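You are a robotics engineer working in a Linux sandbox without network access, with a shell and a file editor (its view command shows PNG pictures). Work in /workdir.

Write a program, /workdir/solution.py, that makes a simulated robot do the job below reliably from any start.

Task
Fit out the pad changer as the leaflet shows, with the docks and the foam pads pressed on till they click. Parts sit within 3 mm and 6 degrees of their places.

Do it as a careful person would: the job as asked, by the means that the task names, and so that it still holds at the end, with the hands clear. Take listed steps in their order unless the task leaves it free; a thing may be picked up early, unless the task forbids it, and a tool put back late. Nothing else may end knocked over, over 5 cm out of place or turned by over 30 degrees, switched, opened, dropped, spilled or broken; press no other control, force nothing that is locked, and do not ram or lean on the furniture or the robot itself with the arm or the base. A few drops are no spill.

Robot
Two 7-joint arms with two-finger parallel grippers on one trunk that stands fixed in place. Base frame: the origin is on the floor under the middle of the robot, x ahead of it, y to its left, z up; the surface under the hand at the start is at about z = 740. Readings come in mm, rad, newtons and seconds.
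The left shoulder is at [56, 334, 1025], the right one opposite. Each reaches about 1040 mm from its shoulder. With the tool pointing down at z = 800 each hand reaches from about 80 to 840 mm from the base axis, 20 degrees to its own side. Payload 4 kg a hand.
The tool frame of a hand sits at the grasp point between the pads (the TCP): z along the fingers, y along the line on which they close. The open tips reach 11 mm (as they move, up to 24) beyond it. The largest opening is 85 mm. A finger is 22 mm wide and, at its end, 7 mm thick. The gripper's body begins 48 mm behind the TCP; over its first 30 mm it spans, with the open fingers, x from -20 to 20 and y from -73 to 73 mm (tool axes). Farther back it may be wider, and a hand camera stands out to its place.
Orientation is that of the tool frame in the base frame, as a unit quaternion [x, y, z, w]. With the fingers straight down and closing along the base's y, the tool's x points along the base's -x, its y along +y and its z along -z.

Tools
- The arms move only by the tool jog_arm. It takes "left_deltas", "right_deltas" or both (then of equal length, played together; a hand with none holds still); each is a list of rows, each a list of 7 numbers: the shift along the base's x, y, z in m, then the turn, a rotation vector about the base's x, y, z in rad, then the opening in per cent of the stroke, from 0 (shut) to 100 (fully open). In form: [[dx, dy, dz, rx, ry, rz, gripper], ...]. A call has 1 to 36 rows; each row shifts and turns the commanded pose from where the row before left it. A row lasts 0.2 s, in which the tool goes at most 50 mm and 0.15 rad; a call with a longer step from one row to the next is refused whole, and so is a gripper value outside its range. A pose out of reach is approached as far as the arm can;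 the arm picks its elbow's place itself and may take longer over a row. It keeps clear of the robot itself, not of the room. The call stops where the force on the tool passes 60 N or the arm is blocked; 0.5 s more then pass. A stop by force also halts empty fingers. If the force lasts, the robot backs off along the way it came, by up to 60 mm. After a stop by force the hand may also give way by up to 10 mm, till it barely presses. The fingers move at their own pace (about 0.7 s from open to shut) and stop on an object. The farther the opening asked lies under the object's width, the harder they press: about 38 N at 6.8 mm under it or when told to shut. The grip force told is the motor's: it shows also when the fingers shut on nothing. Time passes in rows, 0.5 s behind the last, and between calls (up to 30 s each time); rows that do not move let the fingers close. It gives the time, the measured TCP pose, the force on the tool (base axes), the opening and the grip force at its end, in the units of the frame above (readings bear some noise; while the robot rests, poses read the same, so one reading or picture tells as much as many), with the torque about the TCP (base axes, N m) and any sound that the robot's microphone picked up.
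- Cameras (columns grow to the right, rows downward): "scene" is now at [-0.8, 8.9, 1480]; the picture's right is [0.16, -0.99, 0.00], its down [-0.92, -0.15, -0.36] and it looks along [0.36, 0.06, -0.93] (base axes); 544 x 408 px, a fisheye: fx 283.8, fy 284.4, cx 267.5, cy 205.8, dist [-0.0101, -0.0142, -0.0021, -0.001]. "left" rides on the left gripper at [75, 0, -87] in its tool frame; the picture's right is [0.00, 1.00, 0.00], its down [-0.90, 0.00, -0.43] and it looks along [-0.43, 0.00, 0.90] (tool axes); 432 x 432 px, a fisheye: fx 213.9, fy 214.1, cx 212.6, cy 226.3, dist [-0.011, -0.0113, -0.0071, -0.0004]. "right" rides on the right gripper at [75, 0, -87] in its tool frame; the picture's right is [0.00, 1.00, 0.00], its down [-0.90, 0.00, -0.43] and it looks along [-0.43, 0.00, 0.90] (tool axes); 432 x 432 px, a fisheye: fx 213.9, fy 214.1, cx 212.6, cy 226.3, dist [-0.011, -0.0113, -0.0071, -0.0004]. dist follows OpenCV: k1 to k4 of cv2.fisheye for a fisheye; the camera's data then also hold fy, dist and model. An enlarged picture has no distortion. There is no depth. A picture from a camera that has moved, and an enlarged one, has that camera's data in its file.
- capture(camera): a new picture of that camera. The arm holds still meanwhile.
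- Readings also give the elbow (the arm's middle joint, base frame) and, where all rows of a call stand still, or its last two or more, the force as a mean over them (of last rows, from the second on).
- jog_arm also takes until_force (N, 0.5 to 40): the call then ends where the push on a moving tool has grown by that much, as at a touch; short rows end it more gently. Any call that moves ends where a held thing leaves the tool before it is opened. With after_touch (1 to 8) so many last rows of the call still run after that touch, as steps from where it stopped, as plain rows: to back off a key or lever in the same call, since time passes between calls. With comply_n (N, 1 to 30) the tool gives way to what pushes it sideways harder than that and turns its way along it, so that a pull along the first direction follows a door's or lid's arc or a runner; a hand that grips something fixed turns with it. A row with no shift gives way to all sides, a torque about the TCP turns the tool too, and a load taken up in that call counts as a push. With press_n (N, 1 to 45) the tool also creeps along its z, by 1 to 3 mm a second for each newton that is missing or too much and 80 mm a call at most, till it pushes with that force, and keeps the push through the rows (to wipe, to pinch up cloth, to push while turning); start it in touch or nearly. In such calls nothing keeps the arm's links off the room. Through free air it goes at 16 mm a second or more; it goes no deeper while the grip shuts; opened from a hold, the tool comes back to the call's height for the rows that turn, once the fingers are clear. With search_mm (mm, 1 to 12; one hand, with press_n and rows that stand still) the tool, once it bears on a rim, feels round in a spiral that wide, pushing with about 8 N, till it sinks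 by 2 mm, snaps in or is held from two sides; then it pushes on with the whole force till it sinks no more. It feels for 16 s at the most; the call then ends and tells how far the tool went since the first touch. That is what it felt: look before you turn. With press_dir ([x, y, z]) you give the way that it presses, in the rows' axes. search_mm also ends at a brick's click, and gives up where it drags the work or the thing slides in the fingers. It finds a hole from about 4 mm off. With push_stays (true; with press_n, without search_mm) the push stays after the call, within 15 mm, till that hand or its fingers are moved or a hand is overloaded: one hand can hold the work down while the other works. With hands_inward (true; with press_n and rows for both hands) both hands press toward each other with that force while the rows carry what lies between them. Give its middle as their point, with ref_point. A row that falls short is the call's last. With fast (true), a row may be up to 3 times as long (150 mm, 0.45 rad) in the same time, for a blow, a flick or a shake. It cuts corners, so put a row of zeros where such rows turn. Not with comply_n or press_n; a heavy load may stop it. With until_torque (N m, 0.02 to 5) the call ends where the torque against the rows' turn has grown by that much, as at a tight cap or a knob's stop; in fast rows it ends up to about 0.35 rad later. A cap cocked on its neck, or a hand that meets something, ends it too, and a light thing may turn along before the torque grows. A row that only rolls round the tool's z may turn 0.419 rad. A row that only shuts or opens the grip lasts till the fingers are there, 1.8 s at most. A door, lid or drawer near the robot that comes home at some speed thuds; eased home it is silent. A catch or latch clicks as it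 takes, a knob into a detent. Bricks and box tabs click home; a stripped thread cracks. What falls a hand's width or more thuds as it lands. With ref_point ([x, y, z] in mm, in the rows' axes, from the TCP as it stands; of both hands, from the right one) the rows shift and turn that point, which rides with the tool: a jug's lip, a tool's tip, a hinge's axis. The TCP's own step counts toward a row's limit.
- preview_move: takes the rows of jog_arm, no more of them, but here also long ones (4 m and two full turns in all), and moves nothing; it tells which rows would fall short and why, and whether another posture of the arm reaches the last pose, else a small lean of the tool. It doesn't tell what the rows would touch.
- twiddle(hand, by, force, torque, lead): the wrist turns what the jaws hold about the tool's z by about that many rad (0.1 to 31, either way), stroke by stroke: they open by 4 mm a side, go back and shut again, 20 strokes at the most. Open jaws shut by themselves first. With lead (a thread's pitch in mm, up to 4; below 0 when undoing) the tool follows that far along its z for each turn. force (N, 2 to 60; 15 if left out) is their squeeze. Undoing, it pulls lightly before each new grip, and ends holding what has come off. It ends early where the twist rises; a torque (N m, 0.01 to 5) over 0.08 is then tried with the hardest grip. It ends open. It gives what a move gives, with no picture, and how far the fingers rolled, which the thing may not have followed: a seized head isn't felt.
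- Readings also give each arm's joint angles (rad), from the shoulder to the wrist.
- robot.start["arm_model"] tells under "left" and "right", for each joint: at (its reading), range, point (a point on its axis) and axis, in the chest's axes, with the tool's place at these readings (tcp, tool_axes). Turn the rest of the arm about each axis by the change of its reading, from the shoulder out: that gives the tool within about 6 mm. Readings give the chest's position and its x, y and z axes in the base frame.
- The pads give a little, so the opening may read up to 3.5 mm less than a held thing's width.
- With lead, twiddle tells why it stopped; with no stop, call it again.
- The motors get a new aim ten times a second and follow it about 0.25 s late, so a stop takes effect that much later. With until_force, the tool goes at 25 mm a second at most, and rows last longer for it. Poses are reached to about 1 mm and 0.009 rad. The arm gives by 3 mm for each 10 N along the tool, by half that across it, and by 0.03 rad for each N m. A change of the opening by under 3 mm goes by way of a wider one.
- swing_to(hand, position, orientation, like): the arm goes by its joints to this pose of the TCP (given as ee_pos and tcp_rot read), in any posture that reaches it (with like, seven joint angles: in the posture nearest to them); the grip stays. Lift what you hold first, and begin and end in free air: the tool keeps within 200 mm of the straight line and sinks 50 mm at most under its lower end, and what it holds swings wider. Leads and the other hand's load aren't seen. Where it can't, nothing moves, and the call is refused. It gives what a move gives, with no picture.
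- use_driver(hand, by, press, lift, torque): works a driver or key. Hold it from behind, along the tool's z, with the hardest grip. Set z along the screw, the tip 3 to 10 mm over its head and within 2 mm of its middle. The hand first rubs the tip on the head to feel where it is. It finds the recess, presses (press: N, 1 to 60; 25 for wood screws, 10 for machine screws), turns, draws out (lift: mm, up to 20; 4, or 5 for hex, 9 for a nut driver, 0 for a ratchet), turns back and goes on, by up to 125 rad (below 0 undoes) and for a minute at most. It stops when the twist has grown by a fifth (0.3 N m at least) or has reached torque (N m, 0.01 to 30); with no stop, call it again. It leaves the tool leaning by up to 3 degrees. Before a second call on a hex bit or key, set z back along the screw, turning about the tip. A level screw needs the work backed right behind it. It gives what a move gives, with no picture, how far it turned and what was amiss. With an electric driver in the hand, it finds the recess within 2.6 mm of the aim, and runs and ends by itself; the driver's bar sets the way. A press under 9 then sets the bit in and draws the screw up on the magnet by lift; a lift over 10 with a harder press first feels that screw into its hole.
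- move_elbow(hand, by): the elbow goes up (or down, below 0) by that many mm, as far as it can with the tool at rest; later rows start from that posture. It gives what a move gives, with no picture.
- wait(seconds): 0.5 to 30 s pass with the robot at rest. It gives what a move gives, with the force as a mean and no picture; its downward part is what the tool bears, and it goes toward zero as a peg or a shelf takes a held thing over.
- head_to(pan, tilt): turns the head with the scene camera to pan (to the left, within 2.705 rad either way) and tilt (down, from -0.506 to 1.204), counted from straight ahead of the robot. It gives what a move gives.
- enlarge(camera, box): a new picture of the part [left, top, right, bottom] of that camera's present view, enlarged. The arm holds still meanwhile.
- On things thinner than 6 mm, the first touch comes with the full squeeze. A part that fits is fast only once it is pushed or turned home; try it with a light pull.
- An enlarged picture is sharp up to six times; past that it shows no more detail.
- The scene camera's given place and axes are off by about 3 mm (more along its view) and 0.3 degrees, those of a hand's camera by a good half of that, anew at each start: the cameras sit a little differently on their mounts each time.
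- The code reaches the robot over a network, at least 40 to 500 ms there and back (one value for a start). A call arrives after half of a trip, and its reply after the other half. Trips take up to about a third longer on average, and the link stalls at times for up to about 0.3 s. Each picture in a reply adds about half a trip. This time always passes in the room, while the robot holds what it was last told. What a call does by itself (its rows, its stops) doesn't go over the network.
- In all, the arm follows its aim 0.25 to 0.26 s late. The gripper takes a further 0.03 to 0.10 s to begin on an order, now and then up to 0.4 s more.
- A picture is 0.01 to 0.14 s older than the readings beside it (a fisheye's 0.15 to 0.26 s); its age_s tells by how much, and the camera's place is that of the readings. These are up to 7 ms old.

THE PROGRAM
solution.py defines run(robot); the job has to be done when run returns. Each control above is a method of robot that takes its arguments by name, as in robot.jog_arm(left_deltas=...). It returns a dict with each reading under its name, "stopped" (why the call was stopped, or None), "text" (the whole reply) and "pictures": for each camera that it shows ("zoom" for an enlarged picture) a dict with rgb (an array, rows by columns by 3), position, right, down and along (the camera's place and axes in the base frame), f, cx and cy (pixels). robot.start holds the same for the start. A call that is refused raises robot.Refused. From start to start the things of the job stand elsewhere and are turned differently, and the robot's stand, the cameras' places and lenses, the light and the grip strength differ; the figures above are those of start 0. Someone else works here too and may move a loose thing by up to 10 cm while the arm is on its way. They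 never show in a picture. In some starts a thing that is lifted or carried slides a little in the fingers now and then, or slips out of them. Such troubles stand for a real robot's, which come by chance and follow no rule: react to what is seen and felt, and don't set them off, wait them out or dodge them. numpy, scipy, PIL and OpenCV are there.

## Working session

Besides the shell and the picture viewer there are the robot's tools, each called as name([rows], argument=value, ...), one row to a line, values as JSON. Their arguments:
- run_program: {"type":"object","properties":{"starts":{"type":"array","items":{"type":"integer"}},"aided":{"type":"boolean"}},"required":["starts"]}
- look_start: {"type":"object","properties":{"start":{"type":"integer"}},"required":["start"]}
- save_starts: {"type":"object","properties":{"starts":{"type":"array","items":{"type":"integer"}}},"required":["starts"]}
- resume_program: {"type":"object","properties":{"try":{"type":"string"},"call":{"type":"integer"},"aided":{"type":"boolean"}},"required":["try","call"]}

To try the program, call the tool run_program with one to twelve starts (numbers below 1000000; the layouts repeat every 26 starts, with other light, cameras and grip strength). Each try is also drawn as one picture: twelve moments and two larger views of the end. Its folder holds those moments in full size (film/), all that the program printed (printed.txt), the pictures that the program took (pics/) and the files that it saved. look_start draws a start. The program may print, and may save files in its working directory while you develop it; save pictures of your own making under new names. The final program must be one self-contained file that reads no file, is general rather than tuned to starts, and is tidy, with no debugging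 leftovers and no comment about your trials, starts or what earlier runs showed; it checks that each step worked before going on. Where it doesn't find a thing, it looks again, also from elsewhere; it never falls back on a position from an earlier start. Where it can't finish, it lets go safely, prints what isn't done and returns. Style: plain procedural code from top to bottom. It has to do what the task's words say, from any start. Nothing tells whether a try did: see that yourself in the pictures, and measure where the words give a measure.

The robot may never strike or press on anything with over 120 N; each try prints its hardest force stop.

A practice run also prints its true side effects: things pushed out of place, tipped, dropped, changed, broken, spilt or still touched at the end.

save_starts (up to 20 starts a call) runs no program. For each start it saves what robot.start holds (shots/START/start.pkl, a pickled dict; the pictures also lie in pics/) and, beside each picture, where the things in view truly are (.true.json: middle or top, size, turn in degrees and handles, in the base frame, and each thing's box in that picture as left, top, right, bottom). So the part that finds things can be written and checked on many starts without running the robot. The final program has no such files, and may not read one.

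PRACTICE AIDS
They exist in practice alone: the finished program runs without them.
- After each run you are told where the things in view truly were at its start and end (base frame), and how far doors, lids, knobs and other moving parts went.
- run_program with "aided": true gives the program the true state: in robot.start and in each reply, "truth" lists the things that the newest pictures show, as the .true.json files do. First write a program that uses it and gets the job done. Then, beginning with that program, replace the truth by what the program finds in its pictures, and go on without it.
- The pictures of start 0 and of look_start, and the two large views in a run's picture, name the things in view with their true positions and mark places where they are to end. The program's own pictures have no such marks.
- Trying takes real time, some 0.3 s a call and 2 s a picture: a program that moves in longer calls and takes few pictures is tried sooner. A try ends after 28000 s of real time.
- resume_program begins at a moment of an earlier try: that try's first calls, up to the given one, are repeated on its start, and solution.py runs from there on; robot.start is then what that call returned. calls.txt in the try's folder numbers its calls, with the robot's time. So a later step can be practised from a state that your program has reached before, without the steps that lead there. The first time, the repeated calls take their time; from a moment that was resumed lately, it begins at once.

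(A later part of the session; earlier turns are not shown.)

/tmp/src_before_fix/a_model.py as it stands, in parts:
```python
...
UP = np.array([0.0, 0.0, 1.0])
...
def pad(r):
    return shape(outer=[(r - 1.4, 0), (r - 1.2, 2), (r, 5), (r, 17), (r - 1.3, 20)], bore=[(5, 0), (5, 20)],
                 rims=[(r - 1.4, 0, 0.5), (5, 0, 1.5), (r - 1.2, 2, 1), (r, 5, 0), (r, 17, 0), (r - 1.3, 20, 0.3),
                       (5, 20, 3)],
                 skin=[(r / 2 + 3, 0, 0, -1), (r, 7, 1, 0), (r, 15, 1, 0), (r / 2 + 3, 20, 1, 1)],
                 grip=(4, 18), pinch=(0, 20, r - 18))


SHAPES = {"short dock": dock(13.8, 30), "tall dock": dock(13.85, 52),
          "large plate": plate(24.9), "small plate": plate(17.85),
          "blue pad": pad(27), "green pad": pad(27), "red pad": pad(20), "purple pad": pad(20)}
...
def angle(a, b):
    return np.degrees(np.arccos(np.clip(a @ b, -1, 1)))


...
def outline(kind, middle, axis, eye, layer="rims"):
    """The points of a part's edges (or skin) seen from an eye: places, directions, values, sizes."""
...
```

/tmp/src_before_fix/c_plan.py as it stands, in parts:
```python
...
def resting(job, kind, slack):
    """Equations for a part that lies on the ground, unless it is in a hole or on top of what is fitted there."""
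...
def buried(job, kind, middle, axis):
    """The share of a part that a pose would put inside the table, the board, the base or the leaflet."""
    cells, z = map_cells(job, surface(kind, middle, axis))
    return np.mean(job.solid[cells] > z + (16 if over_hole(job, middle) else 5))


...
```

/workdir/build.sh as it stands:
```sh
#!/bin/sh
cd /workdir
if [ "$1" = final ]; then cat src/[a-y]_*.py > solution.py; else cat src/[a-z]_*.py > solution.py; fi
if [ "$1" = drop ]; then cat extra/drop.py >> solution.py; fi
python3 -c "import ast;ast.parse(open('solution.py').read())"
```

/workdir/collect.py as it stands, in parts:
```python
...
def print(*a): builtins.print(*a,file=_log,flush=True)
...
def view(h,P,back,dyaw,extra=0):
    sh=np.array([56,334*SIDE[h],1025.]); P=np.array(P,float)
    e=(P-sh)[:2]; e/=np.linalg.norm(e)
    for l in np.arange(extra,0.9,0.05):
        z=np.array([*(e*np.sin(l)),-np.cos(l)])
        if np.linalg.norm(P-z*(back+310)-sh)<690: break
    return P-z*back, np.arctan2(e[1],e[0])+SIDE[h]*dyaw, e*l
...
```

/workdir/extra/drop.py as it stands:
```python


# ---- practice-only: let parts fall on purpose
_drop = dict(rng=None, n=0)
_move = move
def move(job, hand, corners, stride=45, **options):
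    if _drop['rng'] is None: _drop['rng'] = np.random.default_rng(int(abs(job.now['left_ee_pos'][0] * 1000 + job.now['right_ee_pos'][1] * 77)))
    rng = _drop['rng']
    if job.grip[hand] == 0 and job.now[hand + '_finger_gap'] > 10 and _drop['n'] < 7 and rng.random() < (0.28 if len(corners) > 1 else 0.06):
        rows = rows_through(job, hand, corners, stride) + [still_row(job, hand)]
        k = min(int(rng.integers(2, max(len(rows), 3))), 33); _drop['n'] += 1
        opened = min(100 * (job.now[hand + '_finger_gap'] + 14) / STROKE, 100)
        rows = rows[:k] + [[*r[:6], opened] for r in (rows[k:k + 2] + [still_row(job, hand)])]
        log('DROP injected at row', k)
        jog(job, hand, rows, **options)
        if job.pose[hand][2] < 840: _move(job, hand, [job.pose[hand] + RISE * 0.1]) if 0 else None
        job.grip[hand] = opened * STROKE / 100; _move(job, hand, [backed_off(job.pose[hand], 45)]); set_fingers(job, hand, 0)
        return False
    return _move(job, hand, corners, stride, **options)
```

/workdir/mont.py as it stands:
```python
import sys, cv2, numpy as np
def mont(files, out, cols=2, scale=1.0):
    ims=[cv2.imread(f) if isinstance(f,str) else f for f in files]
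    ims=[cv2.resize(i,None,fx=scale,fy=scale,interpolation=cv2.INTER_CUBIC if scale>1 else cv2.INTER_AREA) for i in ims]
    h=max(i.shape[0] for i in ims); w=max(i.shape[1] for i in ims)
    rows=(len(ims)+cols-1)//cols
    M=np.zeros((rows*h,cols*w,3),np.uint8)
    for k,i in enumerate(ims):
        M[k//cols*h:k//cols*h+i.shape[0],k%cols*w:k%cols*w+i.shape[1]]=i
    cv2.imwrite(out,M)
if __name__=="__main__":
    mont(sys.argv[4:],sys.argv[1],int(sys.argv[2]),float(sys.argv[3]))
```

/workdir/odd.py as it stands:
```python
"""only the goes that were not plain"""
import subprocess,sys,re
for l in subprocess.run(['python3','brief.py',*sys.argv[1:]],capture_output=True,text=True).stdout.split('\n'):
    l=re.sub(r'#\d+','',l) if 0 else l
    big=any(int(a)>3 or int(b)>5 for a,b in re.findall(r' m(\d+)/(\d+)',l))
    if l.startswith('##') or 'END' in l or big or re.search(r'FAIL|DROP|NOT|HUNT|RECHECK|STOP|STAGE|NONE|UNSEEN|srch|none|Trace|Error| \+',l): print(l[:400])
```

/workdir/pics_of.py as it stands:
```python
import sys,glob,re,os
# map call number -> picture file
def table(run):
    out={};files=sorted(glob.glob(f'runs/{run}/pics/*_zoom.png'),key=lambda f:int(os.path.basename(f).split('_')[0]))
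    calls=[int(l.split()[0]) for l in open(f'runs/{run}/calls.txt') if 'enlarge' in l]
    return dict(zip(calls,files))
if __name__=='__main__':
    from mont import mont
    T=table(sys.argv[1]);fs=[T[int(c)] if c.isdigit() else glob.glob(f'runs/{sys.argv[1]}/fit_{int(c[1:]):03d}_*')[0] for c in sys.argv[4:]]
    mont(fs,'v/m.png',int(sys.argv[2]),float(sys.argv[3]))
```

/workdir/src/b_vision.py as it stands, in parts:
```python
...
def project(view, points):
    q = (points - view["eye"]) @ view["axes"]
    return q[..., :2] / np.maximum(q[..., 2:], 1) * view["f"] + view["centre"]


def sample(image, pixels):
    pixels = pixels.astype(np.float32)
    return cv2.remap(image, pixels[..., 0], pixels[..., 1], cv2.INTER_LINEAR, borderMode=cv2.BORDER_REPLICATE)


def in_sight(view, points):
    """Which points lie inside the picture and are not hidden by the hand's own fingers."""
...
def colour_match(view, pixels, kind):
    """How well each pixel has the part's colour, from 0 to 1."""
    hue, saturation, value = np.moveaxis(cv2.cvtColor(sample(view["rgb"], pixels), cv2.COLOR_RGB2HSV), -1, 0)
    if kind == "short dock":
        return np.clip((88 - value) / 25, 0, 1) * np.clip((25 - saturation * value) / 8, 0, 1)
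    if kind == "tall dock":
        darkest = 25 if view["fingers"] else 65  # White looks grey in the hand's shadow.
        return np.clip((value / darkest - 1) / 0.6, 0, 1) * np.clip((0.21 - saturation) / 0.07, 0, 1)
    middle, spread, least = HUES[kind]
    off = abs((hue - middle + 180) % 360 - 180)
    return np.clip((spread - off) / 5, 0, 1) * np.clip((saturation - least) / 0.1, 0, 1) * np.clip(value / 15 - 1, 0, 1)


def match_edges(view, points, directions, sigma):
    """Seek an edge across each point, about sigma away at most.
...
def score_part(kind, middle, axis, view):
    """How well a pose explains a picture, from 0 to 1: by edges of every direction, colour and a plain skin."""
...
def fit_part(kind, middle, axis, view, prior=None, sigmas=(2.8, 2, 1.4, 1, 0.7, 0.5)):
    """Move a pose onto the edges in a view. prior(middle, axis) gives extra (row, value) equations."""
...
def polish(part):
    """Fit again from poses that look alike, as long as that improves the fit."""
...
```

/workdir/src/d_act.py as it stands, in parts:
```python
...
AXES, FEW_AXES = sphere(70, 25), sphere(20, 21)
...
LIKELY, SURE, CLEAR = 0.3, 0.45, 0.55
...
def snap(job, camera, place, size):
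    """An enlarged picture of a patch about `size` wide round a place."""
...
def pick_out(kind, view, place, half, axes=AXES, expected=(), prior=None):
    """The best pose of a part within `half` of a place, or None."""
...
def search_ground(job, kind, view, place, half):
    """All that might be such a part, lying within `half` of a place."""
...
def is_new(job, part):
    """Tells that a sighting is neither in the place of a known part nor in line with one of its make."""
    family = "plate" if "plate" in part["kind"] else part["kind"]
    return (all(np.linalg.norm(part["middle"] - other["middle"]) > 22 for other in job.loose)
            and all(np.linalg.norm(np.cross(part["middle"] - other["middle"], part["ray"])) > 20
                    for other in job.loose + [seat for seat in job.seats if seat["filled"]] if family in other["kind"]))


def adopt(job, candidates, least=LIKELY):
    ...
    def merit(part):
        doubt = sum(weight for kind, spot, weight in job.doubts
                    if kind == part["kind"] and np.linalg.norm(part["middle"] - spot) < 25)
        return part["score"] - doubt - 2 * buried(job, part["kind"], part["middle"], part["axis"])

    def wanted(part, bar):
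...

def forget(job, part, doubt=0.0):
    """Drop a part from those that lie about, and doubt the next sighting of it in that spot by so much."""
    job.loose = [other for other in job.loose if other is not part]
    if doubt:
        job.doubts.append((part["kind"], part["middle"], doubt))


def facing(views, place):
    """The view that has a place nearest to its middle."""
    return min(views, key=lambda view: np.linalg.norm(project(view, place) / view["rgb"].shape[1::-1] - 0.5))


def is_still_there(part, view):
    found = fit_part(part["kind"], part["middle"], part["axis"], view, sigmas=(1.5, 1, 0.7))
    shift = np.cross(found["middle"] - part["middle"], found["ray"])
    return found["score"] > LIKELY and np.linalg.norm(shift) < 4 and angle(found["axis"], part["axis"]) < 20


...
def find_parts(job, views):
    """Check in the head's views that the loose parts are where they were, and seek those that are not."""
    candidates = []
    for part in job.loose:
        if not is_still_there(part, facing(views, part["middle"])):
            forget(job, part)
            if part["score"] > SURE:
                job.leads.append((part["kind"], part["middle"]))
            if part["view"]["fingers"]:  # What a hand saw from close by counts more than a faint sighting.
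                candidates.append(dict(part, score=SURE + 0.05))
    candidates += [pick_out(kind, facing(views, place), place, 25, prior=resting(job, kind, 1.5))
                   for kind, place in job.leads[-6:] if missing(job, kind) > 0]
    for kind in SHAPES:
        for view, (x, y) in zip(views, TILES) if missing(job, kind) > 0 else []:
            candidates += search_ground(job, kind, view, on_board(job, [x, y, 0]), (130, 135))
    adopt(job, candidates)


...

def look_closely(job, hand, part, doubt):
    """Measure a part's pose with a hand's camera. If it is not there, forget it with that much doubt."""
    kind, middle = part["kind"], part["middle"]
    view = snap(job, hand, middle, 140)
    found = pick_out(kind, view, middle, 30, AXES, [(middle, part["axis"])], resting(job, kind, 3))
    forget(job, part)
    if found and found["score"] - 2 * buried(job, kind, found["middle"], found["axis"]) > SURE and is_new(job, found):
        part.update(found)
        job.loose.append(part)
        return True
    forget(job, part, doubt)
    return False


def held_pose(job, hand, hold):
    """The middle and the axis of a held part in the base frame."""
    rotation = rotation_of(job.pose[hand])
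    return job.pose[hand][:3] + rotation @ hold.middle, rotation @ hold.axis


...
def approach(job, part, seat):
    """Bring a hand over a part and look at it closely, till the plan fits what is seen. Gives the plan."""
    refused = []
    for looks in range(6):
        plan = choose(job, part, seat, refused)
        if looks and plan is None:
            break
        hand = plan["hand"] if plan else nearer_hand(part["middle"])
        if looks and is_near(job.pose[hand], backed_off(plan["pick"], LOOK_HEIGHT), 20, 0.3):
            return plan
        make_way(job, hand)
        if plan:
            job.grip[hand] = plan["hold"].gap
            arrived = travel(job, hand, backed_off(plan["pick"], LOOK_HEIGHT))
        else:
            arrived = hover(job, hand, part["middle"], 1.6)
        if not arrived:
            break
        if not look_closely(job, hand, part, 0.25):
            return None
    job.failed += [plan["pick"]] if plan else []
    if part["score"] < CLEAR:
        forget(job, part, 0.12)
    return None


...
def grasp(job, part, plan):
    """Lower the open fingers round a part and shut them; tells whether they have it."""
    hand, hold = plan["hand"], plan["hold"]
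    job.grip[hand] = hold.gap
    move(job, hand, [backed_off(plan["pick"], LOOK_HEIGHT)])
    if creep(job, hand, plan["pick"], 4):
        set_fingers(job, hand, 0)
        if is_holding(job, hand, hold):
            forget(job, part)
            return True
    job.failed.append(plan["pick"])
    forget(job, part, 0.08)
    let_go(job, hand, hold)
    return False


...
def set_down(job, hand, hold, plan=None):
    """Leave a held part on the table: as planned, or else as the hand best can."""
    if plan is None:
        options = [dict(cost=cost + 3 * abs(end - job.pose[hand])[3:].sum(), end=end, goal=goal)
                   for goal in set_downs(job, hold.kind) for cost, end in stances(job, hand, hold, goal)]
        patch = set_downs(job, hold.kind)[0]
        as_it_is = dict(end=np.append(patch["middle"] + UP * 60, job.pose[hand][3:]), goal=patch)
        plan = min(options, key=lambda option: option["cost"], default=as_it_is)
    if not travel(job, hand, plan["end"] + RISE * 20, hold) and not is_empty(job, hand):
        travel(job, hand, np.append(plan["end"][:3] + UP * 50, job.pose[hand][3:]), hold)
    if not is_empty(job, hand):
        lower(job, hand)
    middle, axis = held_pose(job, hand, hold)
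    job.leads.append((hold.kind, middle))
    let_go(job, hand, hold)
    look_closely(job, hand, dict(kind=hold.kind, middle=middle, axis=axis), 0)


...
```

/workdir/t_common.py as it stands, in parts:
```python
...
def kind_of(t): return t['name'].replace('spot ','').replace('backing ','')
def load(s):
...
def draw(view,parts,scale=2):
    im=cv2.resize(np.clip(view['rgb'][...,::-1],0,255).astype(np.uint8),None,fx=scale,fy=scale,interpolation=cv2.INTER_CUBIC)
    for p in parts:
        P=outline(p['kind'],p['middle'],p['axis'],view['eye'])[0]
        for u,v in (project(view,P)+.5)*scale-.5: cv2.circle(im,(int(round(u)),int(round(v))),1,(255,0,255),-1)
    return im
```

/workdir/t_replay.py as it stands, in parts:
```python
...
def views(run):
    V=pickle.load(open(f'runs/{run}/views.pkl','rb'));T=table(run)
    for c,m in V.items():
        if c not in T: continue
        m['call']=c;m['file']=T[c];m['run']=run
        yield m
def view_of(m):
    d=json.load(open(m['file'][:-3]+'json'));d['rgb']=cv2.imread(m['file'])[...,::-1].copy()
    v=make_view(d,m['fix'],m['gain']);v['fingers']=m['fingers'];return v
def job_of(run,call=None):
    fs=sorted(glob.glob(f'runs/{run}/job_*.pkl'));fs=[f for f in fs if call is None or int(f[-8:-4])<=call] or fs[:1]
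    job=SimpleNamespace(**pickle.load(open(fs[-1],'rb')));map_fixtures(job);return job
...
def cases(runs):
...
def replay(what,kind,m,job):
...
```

run_program(starts=[34,35,53,54])

```text
start 34: the program ran to its end; ended at 690 s after 374 calls; force stops 0; side effects: none; picture: runs/019_start34/film.png
truly, at the start (base frame, mm): large backing plate middle [779.0, 426.0, 761.0], turned -107.0 degrees; small backing plate middle [484.0, -280.0, 754.0], turned -160.0 degrees; large backing plate middle [496.0, 318.0, 761.0], turned 119.0 degrees; small backing plate middle [668.0, 276.0, 771.0], turned 24.0 degrees; short dock middle [707.0, 162.0, 765.0], turned 115.0 degrees; blue spot pad middle [552.0, -165.0, 760.0], turned 156.0 degrees; tall dock middle [447.0, 391.0, 754.0], turned -96.0 degrees; purple spot pad middle [582.0, -327.0, 760.0], turned -46.0 degrees; short dock middle [697.0, 484.0, 754.0], turned -178.0 degrees; green spot pad middle [657.0, -164.0, 760.0], turned -141.0 degrees; tall dock middle [735.0, 333.0, 776.0], turned -140.0 degrees; red spot pad middle [775.0, -248.0, 757.0], turned 107.0 degrees; pad changer base middle [590.0, 55.0, 759.0], turned -90.0 degrees; pad changer kit board middle [635.0, 55.0, 756.0], turned -90.0 degrees
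truly, at the end (base frame, mm): large backing plate middle [598.0, 154.0, 787.0], turned -152.0 degrees; small backing plate middle [598.0, -44.0, 809.0], turned -76.0 degrees; large backing plate middle [598.0, 22.0, 787.0], turned 120.0 degrees; small backing plate middle [598.0, 89.0, 809.0], turned 24.0 degrees; short dock middle [598.0, 154.0, 771.0], turned 115.0 degrees; blue spot pad middle [598.0, 154.0, 810.0], turned 126.0 degrees; tall dock middle [598.0, -44.0, 782.0], turned 163.0 degrees; purple spot pad middle [598.0, 89.0, 832.0], turned -46.0 degrees; short dock middle [598.0, 22.0, 771.0], turned 116.0 degrees; green spot pad middle [598.0, 22.0, 810.0], turned -141.0 degrees; tall dock middle [598.0, 88.0, 782.0], turned -156.0 degrees; red spot pad middle [598.0, -44.0, 832.0], turned 79.0 degrees
The pad changer is fitted out.

start 35: the program ran to its end; ended at 684 s after 349 calls; force stops 0; side effects: none; picture: runs/019_start35/film.png
truly, at the start (base frame, mm): large backing plate middle [519.0, 171.0, 771.0], turned -176.0 degrees; small backing plate middle [493.0, -387.0, 761.0], turned -76.0 degrees; large backing plate middle [485.0, 31.0, 761.0], turned 69.0 degrees; small backing plate middle [485.0, -210.0, 761.0], turned -161.0 degrees; short dock middle [759.0, 220.0, 765.0], turned -87.0 degrees; blue spot pad middle [700.0, -402.0, 760.0], turned 104.0 degrees; tall dock middle [794.0, -14.0, 754.0], turned -89.0 degrees; purple spot pad middle [832.0, -488.0, 750.0], turned 172.0 degrees; short dock middle [630.0, 233.0, 765.0], turned -131.0 degrees; green spot pad middle [755.0, -195.0, 760.0], turned 45.0 degrees; tall dock middle [621.0, 158.0, 776.0], turned 81.0 degrees; red spot pad middle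 [636.0, -496.0, 756.0], turned -55.0 degrees; pad changer base middle [590.0, -95.0, 759.0], turned -90.0 degrees; pad changer kit board middle [635.0, -95.0, 756.0], turned -90.0 degrees
truly, at the end (base frame, mm): large backing plate middle [598.0, 4.0, 787.0], turned -175.0 degrees; small backing plate middle [598.0, -194.0, 809.0], turned -77.0 degrees; large backing plate middle [598.0, -128.0, 787.0], turned 69.0 degrees; small backing plate middle [598.0, -62.0, 809.0], turned -141.0 degrees; short dock middle [598.0, -128.0, 771.0], turned -87.0 degrees; blue spot pad middle [598.0, 4.0, 810.0], turned 119.0 degrees; tall dock middle [598.0, -194.0, 782.0], turned 70.0 degrees; purple spot pad middle [598.0, -62.0, 832.0], turned 134.0 degrees; short dock middle [598.0, 4.0, 771.0], turned -132.0 degrees; green spot pad middle [598.0, -128.0, 810.0], turned 89.0 degrees; tall dock middle [598.0, -62.0, 782.0], turned 79.0 degrees; red spot pad middle [598.0, -194.0, 832.0], turned -57.0 degrees
The pad changer is fitted out.

start 53: the program ran to its end; ended at 1055 s after 489 calls; force stops 0; side effects: none; picture: runs/019_start53/film.png
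truly, at the start (base frame, mm): large backing plate middle [478.0, 17.0, 761.0], turned 55.0 degrees; small backing plate middle [517.0, -169.0, 771.0], turned -87.0 degrees; large backing plate middle [494.0, 157.0, 761.0], turned -65.0 degrees; small backing plate middle [527.0, -246.0, 771.0], turned 8.0 degrees; short dock middle [737.0, 92.0, 765.0], turned 28.0 degrees; blue spot pad middle [784.0, -307.0, 756.0], turned 135.0 degrees; tall dock middle [646.0, 189.0, 776.0], turned -45.0 degrees; purple spot pad middle [581.0, -315.0, 760.0], turned -168.0 degrees; short dock middle [609.0, 280.0, 765.0], turned -105.0 degrees; green spot pad middle [664.0, -387.0, 760.0], turned 61.0 degrees; tall dock middle [761.0, 375.0, 754.0], turned 180.0 degrees; red spot pad middle [773.0, -399.0, 757.0], turned 18.0 degrees; pad changer base middle [590.0, -45.0, 759.0], turned -90.0 degrees; pad changer kit board middle [635.0, -45.0, 756.0], turned -90.0 degrees; pad changer leaflet middle [901.0, -30.0, 873.0], turned -92.0 degrees
truly, at the end (base frame, mm): large backing plate middle [598.0, -78.0, 787.0], turned 55.0 degrees; small backing plate middle [598.0, -11.0, 809.0], turned -86.0 degrees; large backing plate middle [598.0, 55.0, 787.0], turned -65.0 degrees; small backing plate middle [598.0, -144.0, 809.0], turned 9.0 degrees; short dock middle [598.0, -78.0, 771.0], turned -17.0 degrees; blue spot pad middle [598.0, 55.0, 810.0], turned 110.0 degrees; tall dock middle [598.0, -12.0, 782.0], turned -110.0 degrees; purple spot pad middle [598.0, -11.0, 832.0], turned -152.0 degrees; short dock middle [598.0, 54.0, 771.0], turned -104.0 degrees; green spot pad middle [598.0, -78.0, 810.0], turned 77.0 degrees; tall dock middle [598.0, -144.0, 782.0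], turned -50.0 degrees; red spot pad middle [598.0, -144.0, 832.0], turned 90.0 degrees
The pad changer is fitted out.

start 54: the program ran to its end; ended at 743 s after 380 calls; force stops 0; side effects: none; picture: runs/019_start54/film.png
truly, at the start (base frame, mm): large backing plate middle [670.0, 334.0, 771.0], turned 61.0 degrees; small backing plate middle [750.0, -184.0, 771.0], turned 90.0 degrees; large backing plate middle [793.0, 188.0, 757.0], turned -113.0 degrees; small backing plate middle [708.0, -70.0, 771.0], turned 91.0 degrees; short dock middle [756.0, 337.0, 765.0], turned 136.0 degrees; blue spot pad middle [490.0, -169.0, 756.0], turned 153.0 degrees; tall dock middle [690.0, 218.0, 776.0], turned -42.0 degrees; purple spot pad middle [666.0, -313.0, 760.0], turned 12.0 degrees; short dock middle [823.0, 415.0, 755.0], turned 120.0 degrees; green spot pad middle [792.0, -320.0, 750.0], turned -132.0 degrees; tall dock middle [494.0, 258.0, 766.0], turned 88.0 degrees; red spot pad middle [718.0, -408.0, 750.0], turned -167.0 degrees; pad changer base middle [590.0, 5.0, 759.0], turned -90.0 degrees; pad changer kit board middle [635.0, 5.0, 756.0], turned -90.0 degrees
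truly, at the end (base frame, mm): large backing plate middle [598.0, 104.0, 787.0], turned 61.0 degrees; small backing plate middle [598.0, -94.0, 809.0], turned 136.0 degrees; large backing plate middle [598.0, -28.0, 787.0], turned 138.0 degrees; small backing plate middle [598.0, 38.0, 809.0], turned 90.0 degrees; short dock middle [598.0, 104.0, 771.0], turned 106.0 degrees; blue spot pad middle [598.0, 104.0, 810.0], turned -163.0 degrees; tall dock middle [598.0, -94.0, 782.0], turned -42.0 degrees; purple spot pad middle [598.0, 38.0, 832.0], turned 11.0 degrees; short dock middle [598.0, -28.0, 771.0], turned 29.0 degrees; green spot pad middle [598.0, -28.0, 810.0], turned -58.0 degrees; tall dock middle [598.0, 38.0, 782.0], turned 87.0 degrees; red spot pad middle [598.0, -94.0, 832.0], turned -166.0 degrees
The pad changer is fitted out.
```

```bash
cd /workdir; python3 odd.py 019_start34 019_start35 019_start53 019_start54 | cut -c1-420; ls runs/019_start53 | grep -v "^fit_\|^job_"
```

```text
## 019_start34
39 short dock t89 h0/0.0: L16.9/-96*STAGE (t89 .72#1) L15.0/-96*STAGE G setdown (t89 .71#2) |0+12 +short dock [405.1 -6.6 754.3] t89 s0.71
109 tall dock t89 h1/0.0: L14.2/-96*STAGE (t89 .66#9) L12.3/-96*STAGE G setdown (t88 .61#10) |2+10 +tall dock [403. -3.4 754.3] t88 s0.61
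320 purple pad t2 h1/0.0: R5.0/12 (t0 .85#35) R3.2/12 G (t4 .72#36) m4/4 (t0 .72#37) m0/0 Pc seat(t1 .84#38) OK |11+1
345 red pad t25 h3/0.0: R8.7/36 (t23 .79#39) R8.9/-36 (t26 .79#40) R8.5/-36 G (t0 .57#41) m1/1 srch Pc seat(t3 .82#42) OK |12+0
374  687.1 END cpu 223
## 019_start35
39 short dock t0 h0/0.0: L4.0/0 (t0 .81#1) L2.0/0 G (t1 .62#2) m1/0 srch Pc seat(t0 .80#3) OK |1+11
63 short dock t0 h2/0.0: L5.7/12 (t0 .79#4) L3.7/12 G (t1 .68#5) m3/1 srch Pc seat(t0 .84#6) OK |2+10
112 tall dock t89 h3/0.0: R17.7/-119*STAGE (t89 .65#10) R15.8/-119*STAGE G setdown (t88 .69#11) |3+9 +tall dock [406.7 -94.9 753.4] t88 s0.69
299 purple pad t2 h1/0.0: R7.7/-36 (t3 .83#33) R5.7/-36 G (t1 .49#34) m2/2 srch Pc seat(t3 .81#35) OK |11+1
349  679.5 END cpu 195
## 019_start53
63 short dock t29 h2/0.0: R6.7/0 (t0 .77#4) L6.8/12 (t28 .36#5) NOTTHERE |1+11 +short dock [563.6 278. 767.1] t36 s0.31
79 short dock t36 h2/0.5: L7.4/-36 (t144 .39#6) NOTTHERE |1+10 HUNT (none) (none) (none) (t2 .66#7) (none) (none) (t2 .65#8) (t167 .31#9) (none) (none) (none) (none) (none) (none) (none) (t137 .36#10) (none) (none) (none) (none) (none) (none) (none) |1+11 +short dock [738.2 93. 767.2] t28 s0.41
201 tall dock t88 h1/0.0: L16.5/-84*STAGE (t89 .80#15) L14.3/72 (t90 .68#16) L17.3/84*STAGE G setdown (t89 .68#17) |2+10 +tall dock [ 403.3 -108.6 754.8] t89 s0.68
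227 tall dock t0 h1/1.0: L2.6/0 (t0 .89#18) L0.6/0 GRASPFAIL (t88 .61#19) |2+10 +tall dock [672.2 115.7 764.2] t93 s0.77
489 1051.3 END cpu 369
## 019_start54
39 short dock t177 h0/0.0: L33.1/156*STAGE (t179 .80#1) L30.0/-132*STAGE (t178 .80#2) L31.4/-132*STAGE G setdown (t88 .74#3) |0+12 +short dock [401.8 7.2 754.7] t88 s0.74
183 large plate t51 h2/0.0: L16.6/59 (t50 .90#19) L25.4/999*STAGE (t52 .69#20) L22.9/999*STAGE G setdown (t90 .76#21) |5+7 +large plate [438.1 4. 766.4] t90 s0.76
209 large plate t90 h2/1.0: L8.9/48 (t89 .87#22) L6.7/48 G (t1 .89#23) m1/2 srch P seat(t2 .63#24) OK |6+6
380  740.1 END cpu 245
calls.txt
cmd.txt
film
film.png
log.txt
pics
printed.txt
solution.py
views.pkl
```

```bash
cd /workdir; awk '$1>=56 && $1<=84' runs/019_start53/log.txt | cut -c1-200; awk '$1>=175 && $1<=192' runs/019_start53/log.txt | grep -v jog | cut -c1-200; python3 pics_of.py 019_start53 3 1.2 f4 f5 f6 f10 f11 f12
```

```text
  63  129.9 survey < (0.7s) filled 1 loose 11
  63  129.9 work_on > ======== short dock [738.3  93.  767.1] t29 s0.41 -> hole 2 try 0.0
  64  129.9 choose < (2.8s) right c6.7 slant 0 pick [726.28  91.7  788.88  -3.03   0.5    0.05] end [597.32 -77.55 795.42  -1.83   0.     0.  ] 
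  65  141.6     jog r 19  [727.3   90.7  863.4   -3.03   0.5    0.06] F [-0.  1. -1.] gap 39.7 
  66  141.6 pick_out < (1.1s) short dock [736.1  92.4 765.8] t0 s0.77 #4
  66  141.6 look_closely < (1.2s) True
  67  150.6     jog r 19  [ 269.2 -338.9 1149.    -1.5    0.     0. ] F [-1. -0. -0.] gap 39.7 
  68  150.6 choose < (2.8s) left c6.8 slant 12 pick [732.88  92.39 792.33   3.14   0.21   0.  ] end [594.98 -75.23 797.07   2.36   0.15  -0.15] 
  69  155.2     jog l 17  [734.3   91.   867.8    3.14   0.2    0.  ] F [-0.  0. -0.] gap 39.9 
  70  155.2 pick_out < (3.0s) short dock [744.   97.5 766. ] t28 s0.36 #5
  70  155.2 look_closely < (3.0s) False
  71  162.9     jog l 17  [ 271.    341.8  1151.4     1.5    -0.     -0.01] F [1. 0. 0.] gap 39.9 
  79  162.9 survey < (12.2s) filled 1 loose 11
  79  162.9 work_on > ======== short dock [563.6 278.  767.1] t36 s0.31 -> hole 2 try 0.5
  80  162.9 choose < (2.8s) left c7.4 slant -36 pick [555.14 278.17 794.23   3.13   0.01  -0.  ] end [599.71 -68.55 797.39   4.45  -0.16  -0.61] 
  81  185.4     jog l 15  [553.6  276.8  868.     3.12  -0.     0.  ] F [-0. -0. -1.] gap 39.9 
  82  185.4 pick_out < (3.4s) short dock [582.2 292.2 769.9] t144 s0.39 #6
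  82  185.4 look_closely < (3.5s) False
  83  193.1     jog l 15  [ 270.3   342.9  1151.5     1.5     0.     -0.01] F [1. 0. 1.] gap 39.9 
 176  436.8 pick_out < (1.0s) short dock [736.3  92.2 765.9] t0 s0.70 #11
 176  436.8 look_closely < (1.0s) True
 178  444.7 choose < (1.9s) left c6.8 slant 12 pick [733.05  92.1  792.45   3.14   0.21   0.  ] end [594.98 -75.23 797.07   2.36   0.15  -0.15] 
 180  449.3 pick_out < (0.7s) short dock [736.1  92.1 765.4] t1 s0.58 #12
 180  449.3 look_closely < (0.7s) True
 181  449.3 choose < (1.8s) left c5.1 slant 12 pick [733.12  91.74 791.9    3.14   0.2    0.01] end [594.98 -75.23 797.07   2.36   0.15  -0.15] 
 184  460.0 grasp < (0.0s) True
 186  464.2 pick_out < (0.6s) short dock [598.2 -78.3 793.1] t2 s0.67 #13
 186  464.2 measure_hold < () moved [-0.96  0.36  2.4 ] by 1.6 deg  short dock [598.1 -78.3 793.1] t1
 188  468.6 bring < (0.8s) True
 189  470.6 push_home < (0.0s) (True, 'off', array([ 0.15, -0.01,  0.71]), 'click', True)
 192  473.8 seat short dock [597.  -77.9 772.2] t0 s0.85 [-0.3  -0.36  1.59] #14
 192  473.8 is_seated < (0.1s) True
```

View /workdir/v/m.png

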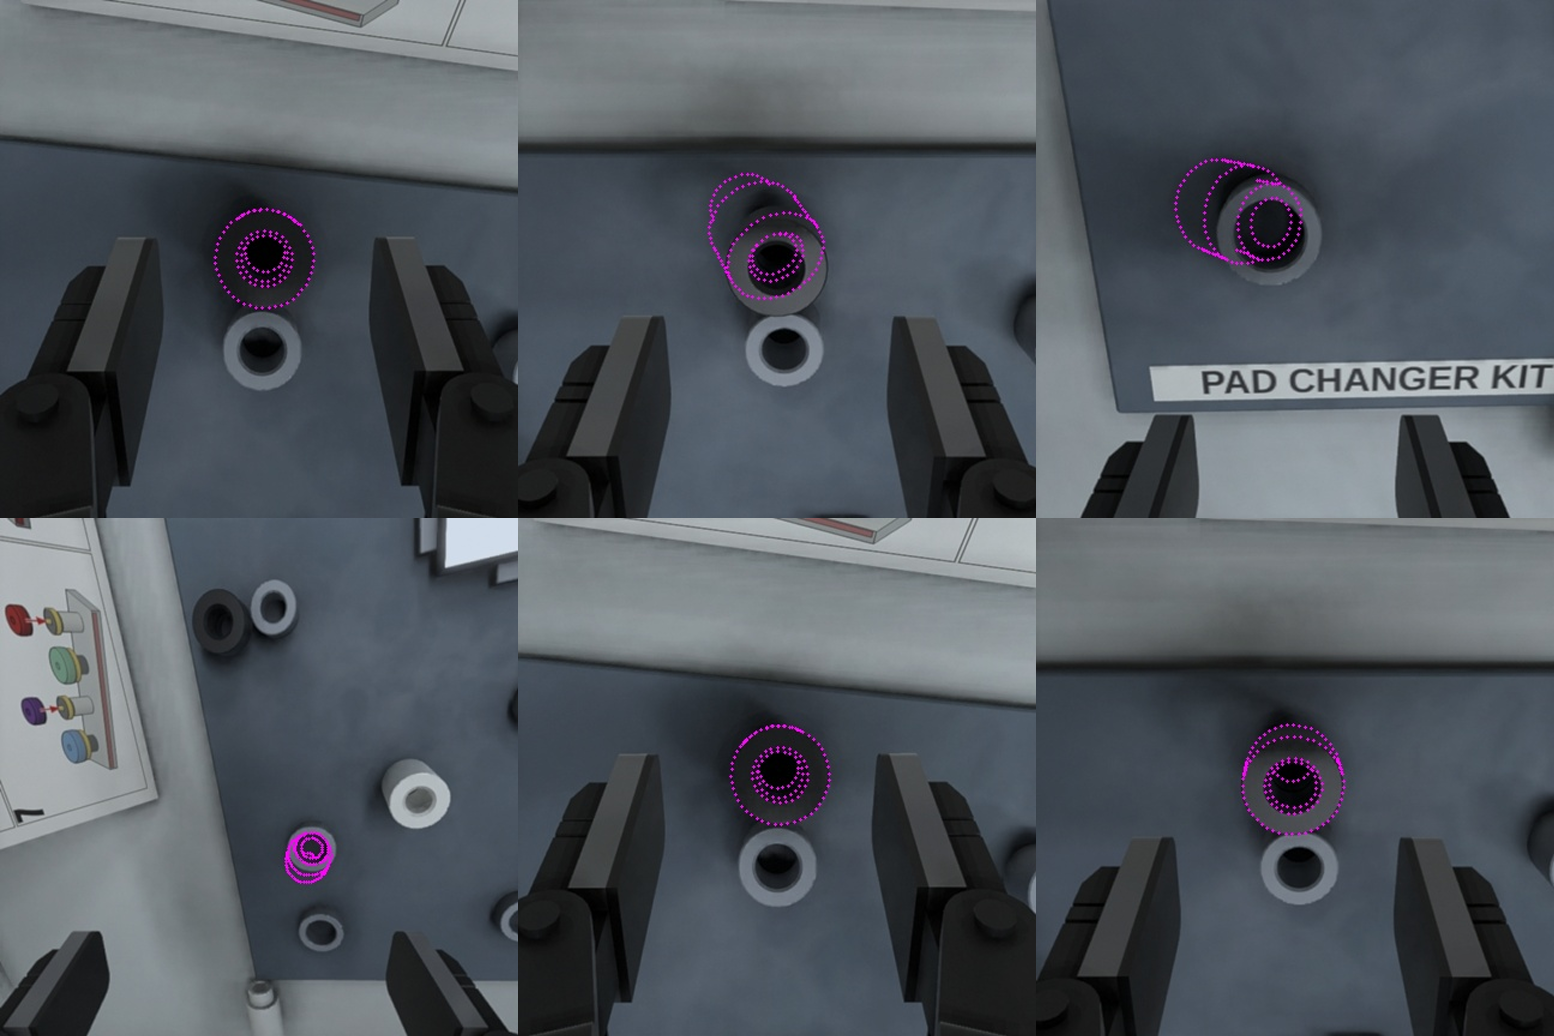

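```bash
cd /workdir; cat > /tmp/t5.py <<'EOF'
import sys; sys.path.insert(0,'/workdir')
from t_replay import *
def parts(kind,middle,axis,view):
    points, directions, weights, lengths = outline(kind, middle, axis, view["eye"])
    across, _, fit, shown = match_edges(view, points, directions, 0.5)
    weights = weights * lengths
    ways = (across @ view["axes"][:, :2] @ [np.cos(np.arange(6) * np.pi / 6), np.sin(np.arange(6) * np.pi / 6)]) ** 4
    shares = (fit * shown * weights) @ ways / np.maximum((shown * weights) @ ways, 0.5 * weights @ ways)
    edges = np.sqrt(shares.mean() * shares.min())
    skin, nrm, coloured, areas = outline(kind, middle, axis, view["eye"], "skin")
    pixels = project(view, skin)
    h,s,v=np.moveaxis(cv2.cvtColor(sample(view["rgb"], pixels[None]), cv2.COLOR_RGB2HSV), -1, 0)[:,0]
    return 'edges %.2f colour %.2f V %s chroma %s'%(edges,np.average(colour_match(view, pixels[None], kind)[0],weights=areas),np.percentile(v,[10,50,90]).round(),np.percentile(v*s,[10,50,90]).round())
if __name__=='__main__':
  run='019_start53';job=job_of(run,70);P=np.array([736.3,92.2,765.5]);kind='short dock'
  for m in views(run):
    if not 32<=m['call']<=181 or 72<m['call']<100: continue
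    v=view_of(m)
    if not in_sight(v,P[None])[0]: continue
    p=fit_part(kind,P,UP,v,resting(job,kind,3),(1,.7,.5))
    c=[q for q in search_ground(job,kind,v,m['place'],(100,100) if m['camera']!='scene' else (130,135)) if np.linalg.norm(q['middle']-P)<20]
    print(m['call'],m['camera'],'dist %d'%np.linalg.norm(P-v['eye']),'s%.2f'%p['score'],parts(kind,p['middle'],p['axis'],v),'search',[(round(q['score'],2),round(polish(q)['score'],2)) for q in c],(m['place']-P).round())
  print(job.gain)
EOF
OMP_NUM_THREADS=1 python3 /tmp/t5.py
```

```text
38 scene dist 1036 s0.12 edges 0.61 colour 0.87 V [20. 40. 95.] chroma [ 5.  7. 14.] search [(np.float64(0.41), np.float64(0.41))] [ -7. -12. -16.]
62 scene dist 1036 s0.12 edges 0.60 colour 0.87 V [20. 40. 96.] chroma [ 5.  7. 14.] search [(np.float64(0.41), np.float64(0.41))] [ -7. -12. -16.]
66 right dist 211 s0.73 edges 0.73 colour 1.00 V [26. 29. 44.] chroma [2. 3. 5.] search [(np.float64(0.73), np.float64(0.76)), (np.float64(0.76), np.float64(0.76))] [2. 1. 2.]
70 left dist 207 s0.36 edges 0.69 colour 0.52 V [38. 47. 88.] chroma [ 4.  7. 10.] search [(np.float64(0.34), np.float64(0.34))] [-0.  0.  0.]
100 scene dist 1036 s0.12 edges 0.59 colour 0.87 V [20. 40. 88.] chroma [ 4.  7. 14.] search [] [213. 114. -26.]
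109 right dist 333 s0.10 edges 0.48 colour 0.90 V [14. 32. 62.] chroma [ 4.  5. 13.] search [] [-139. -104.   14.]
114 left dist 331 s0.09 edges 0.47 colour 0.91 V [21. 31. 76.] chroma [ 4.  5. 14.] search [] [-147.  -57.   -6.]
122 left dist 345 s0.11 edges 0.57 colour 0.91 V [17. 33. 72.] chroma [ 4.  5. 11.] search [] [-139.  -38.   27.]
132 left dist 272 s0.65 edges 0.65 colour 1.00 V [12. 20. 29.] chroma [2. 4. 6.] search [(np.float64(0.66), np.float64(0.66)), (np.float64(0.61), np.float64(0.66)), (np.float64(0.38), np.float64(0.51))] [  3. -57.  -6.]
146 left dist 248 s0.69 edges 0.69 colour 1.00 V [32. 38. 51.] chroma [ 4.  7. 10.] search [(np.float64(0.52), np.float64(0.53))] [  3. 103.  -6.]
172 scene dist 1036 s0.12 edges 0.60 colour 0.86 V [20. 40. 94.] chroma [ 5.  6. 15.] search [(np.float64(0.41), np.float64(0.41))] [ -7. -12. -16.]
176 right dist 211 s0.70 edges 0.70 colour 1.00 V [27. 33. 43.] chroma [2. 3. 5.] search [(np.float64(0.69), np.float64(0.72)), (np.float64(0.32), np.float64(0.37))] [2. 1. 2.]
180 left dist 207 s0.57 edges 0.70 colour 0.67 V [32. 43. 80.] chroma [3. 6. 9.] search [(np.float64(0.48), np.float64(0.58)), (np.float64(0.47), np.float64(0.57))] [-0. -0.  0.]
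{'scene': array([0.89, 0.89, 0.91]), 'right': array([0.86, 0.91, 0.97]), 'left': array([0.82, 0.86, 0.92])}
```

```bash
cd /workdir; cat > t_dark.py <<'EOF'
from t_replay import *
import t_common
_cm=t_common.colour_match
def variant(top,ramp):
    def cm(view,pixels,kind):
        if kind!='short dock': return _cm(view,pixels,kind)
        hue,s,v=np.moveaxis(cv2.cvtColor(sample(view["rgb"], pixels), cv2.COLOR_RGB2HSV), -1, 0)
        return np.clip((top-v)/ramp,0,1)*np.clip((25-s*v)/8,0,1)
    return cm
VAR=[(88,25),(110,40),(120,55),(115,30)]
def scores(p):
    out=[]
    for var in VAR:
        t_common.colour_match=variant(*var);out.append(score_part(p['kind'],p['middle'],p['axis'],p['view']))
    return out
kind='short dock';runs=sys.argv[2:]
if sys.argv[1]=='true':
    R=[]
    for what,k,m,job in cases(runs):
        if k!=kind: continue
        t_common.colour_match=variant(115,30)
        p=replay(what,k,m,job)
        if p and np.linalg.norm(p['middle']-m['place'])<12 and max(scores(p))>.5: R.append(scores(p))
    R=np.array(R);print('true n',len(R));print(np.percentile(R,[0,2,5,10,50],axis=0))
else:
    R={'scene':[],'hand':[]}
    for run in runs:
        job=job_of(run,0);job.loose=[]
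        M=[m for m in views(run) if 8<=m['call']<=39 and m['truth']]
        T=np.array([t['centre'] for m in M for t in m['truth'] if kind_of(t)==kind]).reshape(-1,3)
        for m in [m for m in M if m['camera']!='scene'][:6:2]+[m for m in M if m['camera']=='scene'][-8:]:
            if m['camera']!='scene': m['fix'],m['gain']=job.fix[m['camera']],job.gain[m['camera']]
            v=view_of(m);t_common.colour_match=variant(115,30)
            for p in search_ground(job,kind,v,m['place'],(130,135)):
                if len(T) and np.linalg.norm(T-p['middle'],axis=1).min()>25:
                    p=polish(p) if p['score']>.25 else p
                    R['scene' if m['camera']=='scene' else 'hand'].append(np.array(scores(p))-2*buried(job,kind,p['middle'],p['axis']))
    for k,r in R.items(): print('false',k,len(r));print(np.sort(np.array(r),0)[::-1][[0,1,2,5,10]])
EOF
export OMP_NUM_THREADS=1
python3 t_dark.py true $(cd runs; ls -d 01[45689]_start*) > /tmp/o1 2>&1 &
python3 t_dark.py false $(cd runs; ls -d 01[58]_start*) > /tmp/o2 2>&1; wait; cat /tmp/o1 /tmp/o2
```

```text
Still running in the background as job /tmp/bash_jobs.1000/96d75932af96 (pid 6139).
```

```bash
cd /workdir; python3 - <<'EOF'
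p='src/d_act.py'
s=open(p).read()
old=s[s.index('def forget(job'):s.index('def facing(')]
new='''def forget(job, part):
    job.loose = [other for other in job.loose if other is not part]


def lose(job, part, doubt):
    """Give up on a part's place. It stays a lead if it was well seen, but later sightings there are doubted."""
    forget(job, part)
    job.doubts.append((part["kind"], part["middle"], doubt))
    if part["score"] > SURE:
        job.leads.append((part["kind"], part["middle"]))


'''
s=s.replace(old,new)
s=s.replace('''            forget(job, part)
            if part["score"] > SURE:
                job.leads.append((part["kind"], part["middle"]))
            if part["view"]''','''            lose(job, part, 0)
            if part["view"]''')
s=s.replace('''        return part["score"] - doubt - 2 * buried(job, part["kind"], part["middle"], part["axis"])
''','''        doubt *= 0.3 if part["view"]["fingers"] else 1
        return part["score"] - doubt - 2 * buried(job, part["kind"], part["middle"], part["axis"])
''')
old=s[s.index('def look_closely('):s.index('def held_pose(')]
new='''def look_closely(job, hand, part, doubt):
    """Measure a part's pose with a hand's camera; a faint sighting will do where it bears out a clear one."""
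    kind, middle = part["kind"], part["middle"]
    view = snap(job, hand, middle, 140)
    found = pick_out(kind, view, middle, 30, AXES, [(middle, part["axis"])], resting(job, kind, 3))
    if not found or found["score"] - 2 * buried(job, kind, found["middle"], found["axis"]) < SURE:
        found = part if part["score"] > CLEAR and is_still_there(part, view) else None
    forget(job, part)
    if found and is_new(job, found):
        part.update(found)
        job.loose.append(part)
        return True
    lose(job, part, doubt)
    return False


'''
s=s.replace(old,new)
s=s.replace("forget(job, part, 0.12)","lose(job, part, 0.12)").replace("forget(job, part, 0.08)","lose(job, part, 0.08)")
s=s.replace("dict(kind=hold.kind, middle=middle, axis=axis), 0)","dict(kind=hold.kind, middle=middle, axis=axis, score=0), 0)")
open(p,'w').write(s)
EOF
grep -n "forget(\|lose(" src/d_act.py
```

```text
287:def forget(job, part):
291:def lose(job, part, doubt):
293:    forget(job, part)
343:            lose(job, part, 0)
414:    forget(job, part)
419:    lose(job, part, doubt)
502:        lose(job, part, 0.12)
519:            forget(job, part)
522:    lose(job, part, 0.08)
```

```bash
cat /tmp/o1 /tmp/o2
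```

```text
true n 130
[[0.27 0.61 0.61 0.61]
 [0.6  0.63 0.63 0.63]
 [0.64 0.65 0.65 0.65]
 [0.68 0.68 0.68 0.68]
 [0.75 0.75 0.75 0.75]]
false scene 271
[[0.51 0.51 0.51 0.51]
 [0.49 0.49 0.49 0.49]
 [0.49 0.49 0.49 0.49]
 [0.46 0.46 0.46 0.46]
 [0.41 0.41 0.41 0.42]]
false hand 124
[[0.56 0.56 0.56 0.56]
 [0.52 0.52 0.52 0.52]
 [0.5  0.5  0.5  0.5 ]
 [0.44 0.45 0.46 0.48]
 [0.34 0.4  0.42 0.44]]
```

```bash
cd /workdir; sed -i 's|np.clip((88 - value) / 25, 0, 1)|np.clip((110 - value) / 40, 0, 1)|' src/b_vision.py
cat > t_false.py <<'EOF'
from t_replay import *
kinds=sys.argv[2].split(',');out=[]
for run in sys.argv[3:]:
    job=job_of(run,0);job.loose=[]
    M=[m for m in views(run) if 8<=m['call']<=39 and m['truth']]
    for kind in [k for k in SHAPES if any(w in k for w in kinds)]:
        T=np.array([t['centre'] for m in M for t in m['truth'] if kind_of(t)==kind]).reshape(-1,3)
        for m in [m for m in M if m['camera']!='scene'][:6:2]+[m for m in M if m['camera']=='scene'][-8:]:
            if m['camera']!='scene': m['fix'],m['gain']=job.fix[m['camera']],job.gain[m['camera']]
            v=view_of(m)
            for p in search_ground(job,kind,v,m['place'],(130,135)):
                if len(T) and np.linalg.norm(T-p['middle'],axis=1).min()>25 and p['score']>.28:
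                    p=polish(p);merit=p['score']-2*buried(job,kind,p['middle'],p['axis'])
                    if merit>.36:
                        z=2 if m['camera']=='scene' else 1.5;cc=(project(v,p['middle'])*z).astype(int)
                        im=np.pad(draw(v,[p],z),((100,100),(100,100),(0,0)))[cc[1]:cc[1]+200,cc[0]:cc[0]+200].copy()
                        out.append((merit,run,m['call'],m['camera'],kind,p['middle'],p['axis'],(p['middle']-job.board[:3]).round(),im))
pickle.dump(out,open(f'/tmp/false{sys.argv[1]}.pkl','wb'))
EOF
export OMP_NUM_THREADS=1
python3 t_false.py 0 short 015_start0 015_start37 015_start38 015_start57 018_start36 &
python3 t_false.py 1 short 015_start59 015_start8 018_start27 018_start28 018_start30; wait
cat > t_false_show.py <<'EOF'
from t_common import *
F=sorted(pickle.load(open('/tmp/false0.pkl','rb'))+pickle.load(open('/tmp/false1.pkl','rb')),key=lambda f:-f[0])[:18]
for f in F: cv2.putText(f[-1],'%.2f %s t%d'%(f[0],f[3][0],angle(f[6],UP)),(3,15),0,.5,(0,0,255),1);cv2.putText(f[-1],str(f[7]),(3,190),0,.45,(0,0,255),1)
mont([f[-1] for f in F],'v/m.png',6,1.2)
EOF
python3 t_false_show.py
```

```text
(no output)
```

View /workdir/v/m.png

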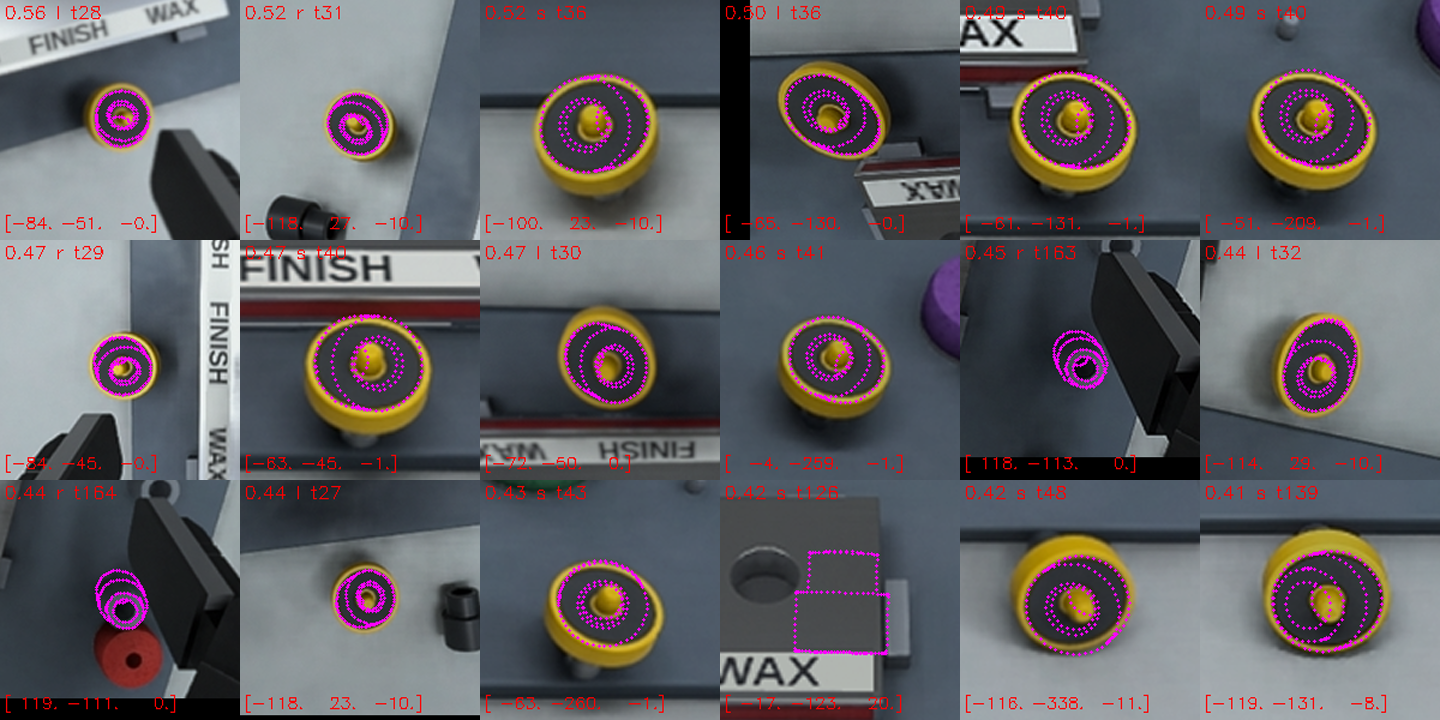

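```bash
cd /workdir; ./build.sh drop
```

```text
(no output)
```

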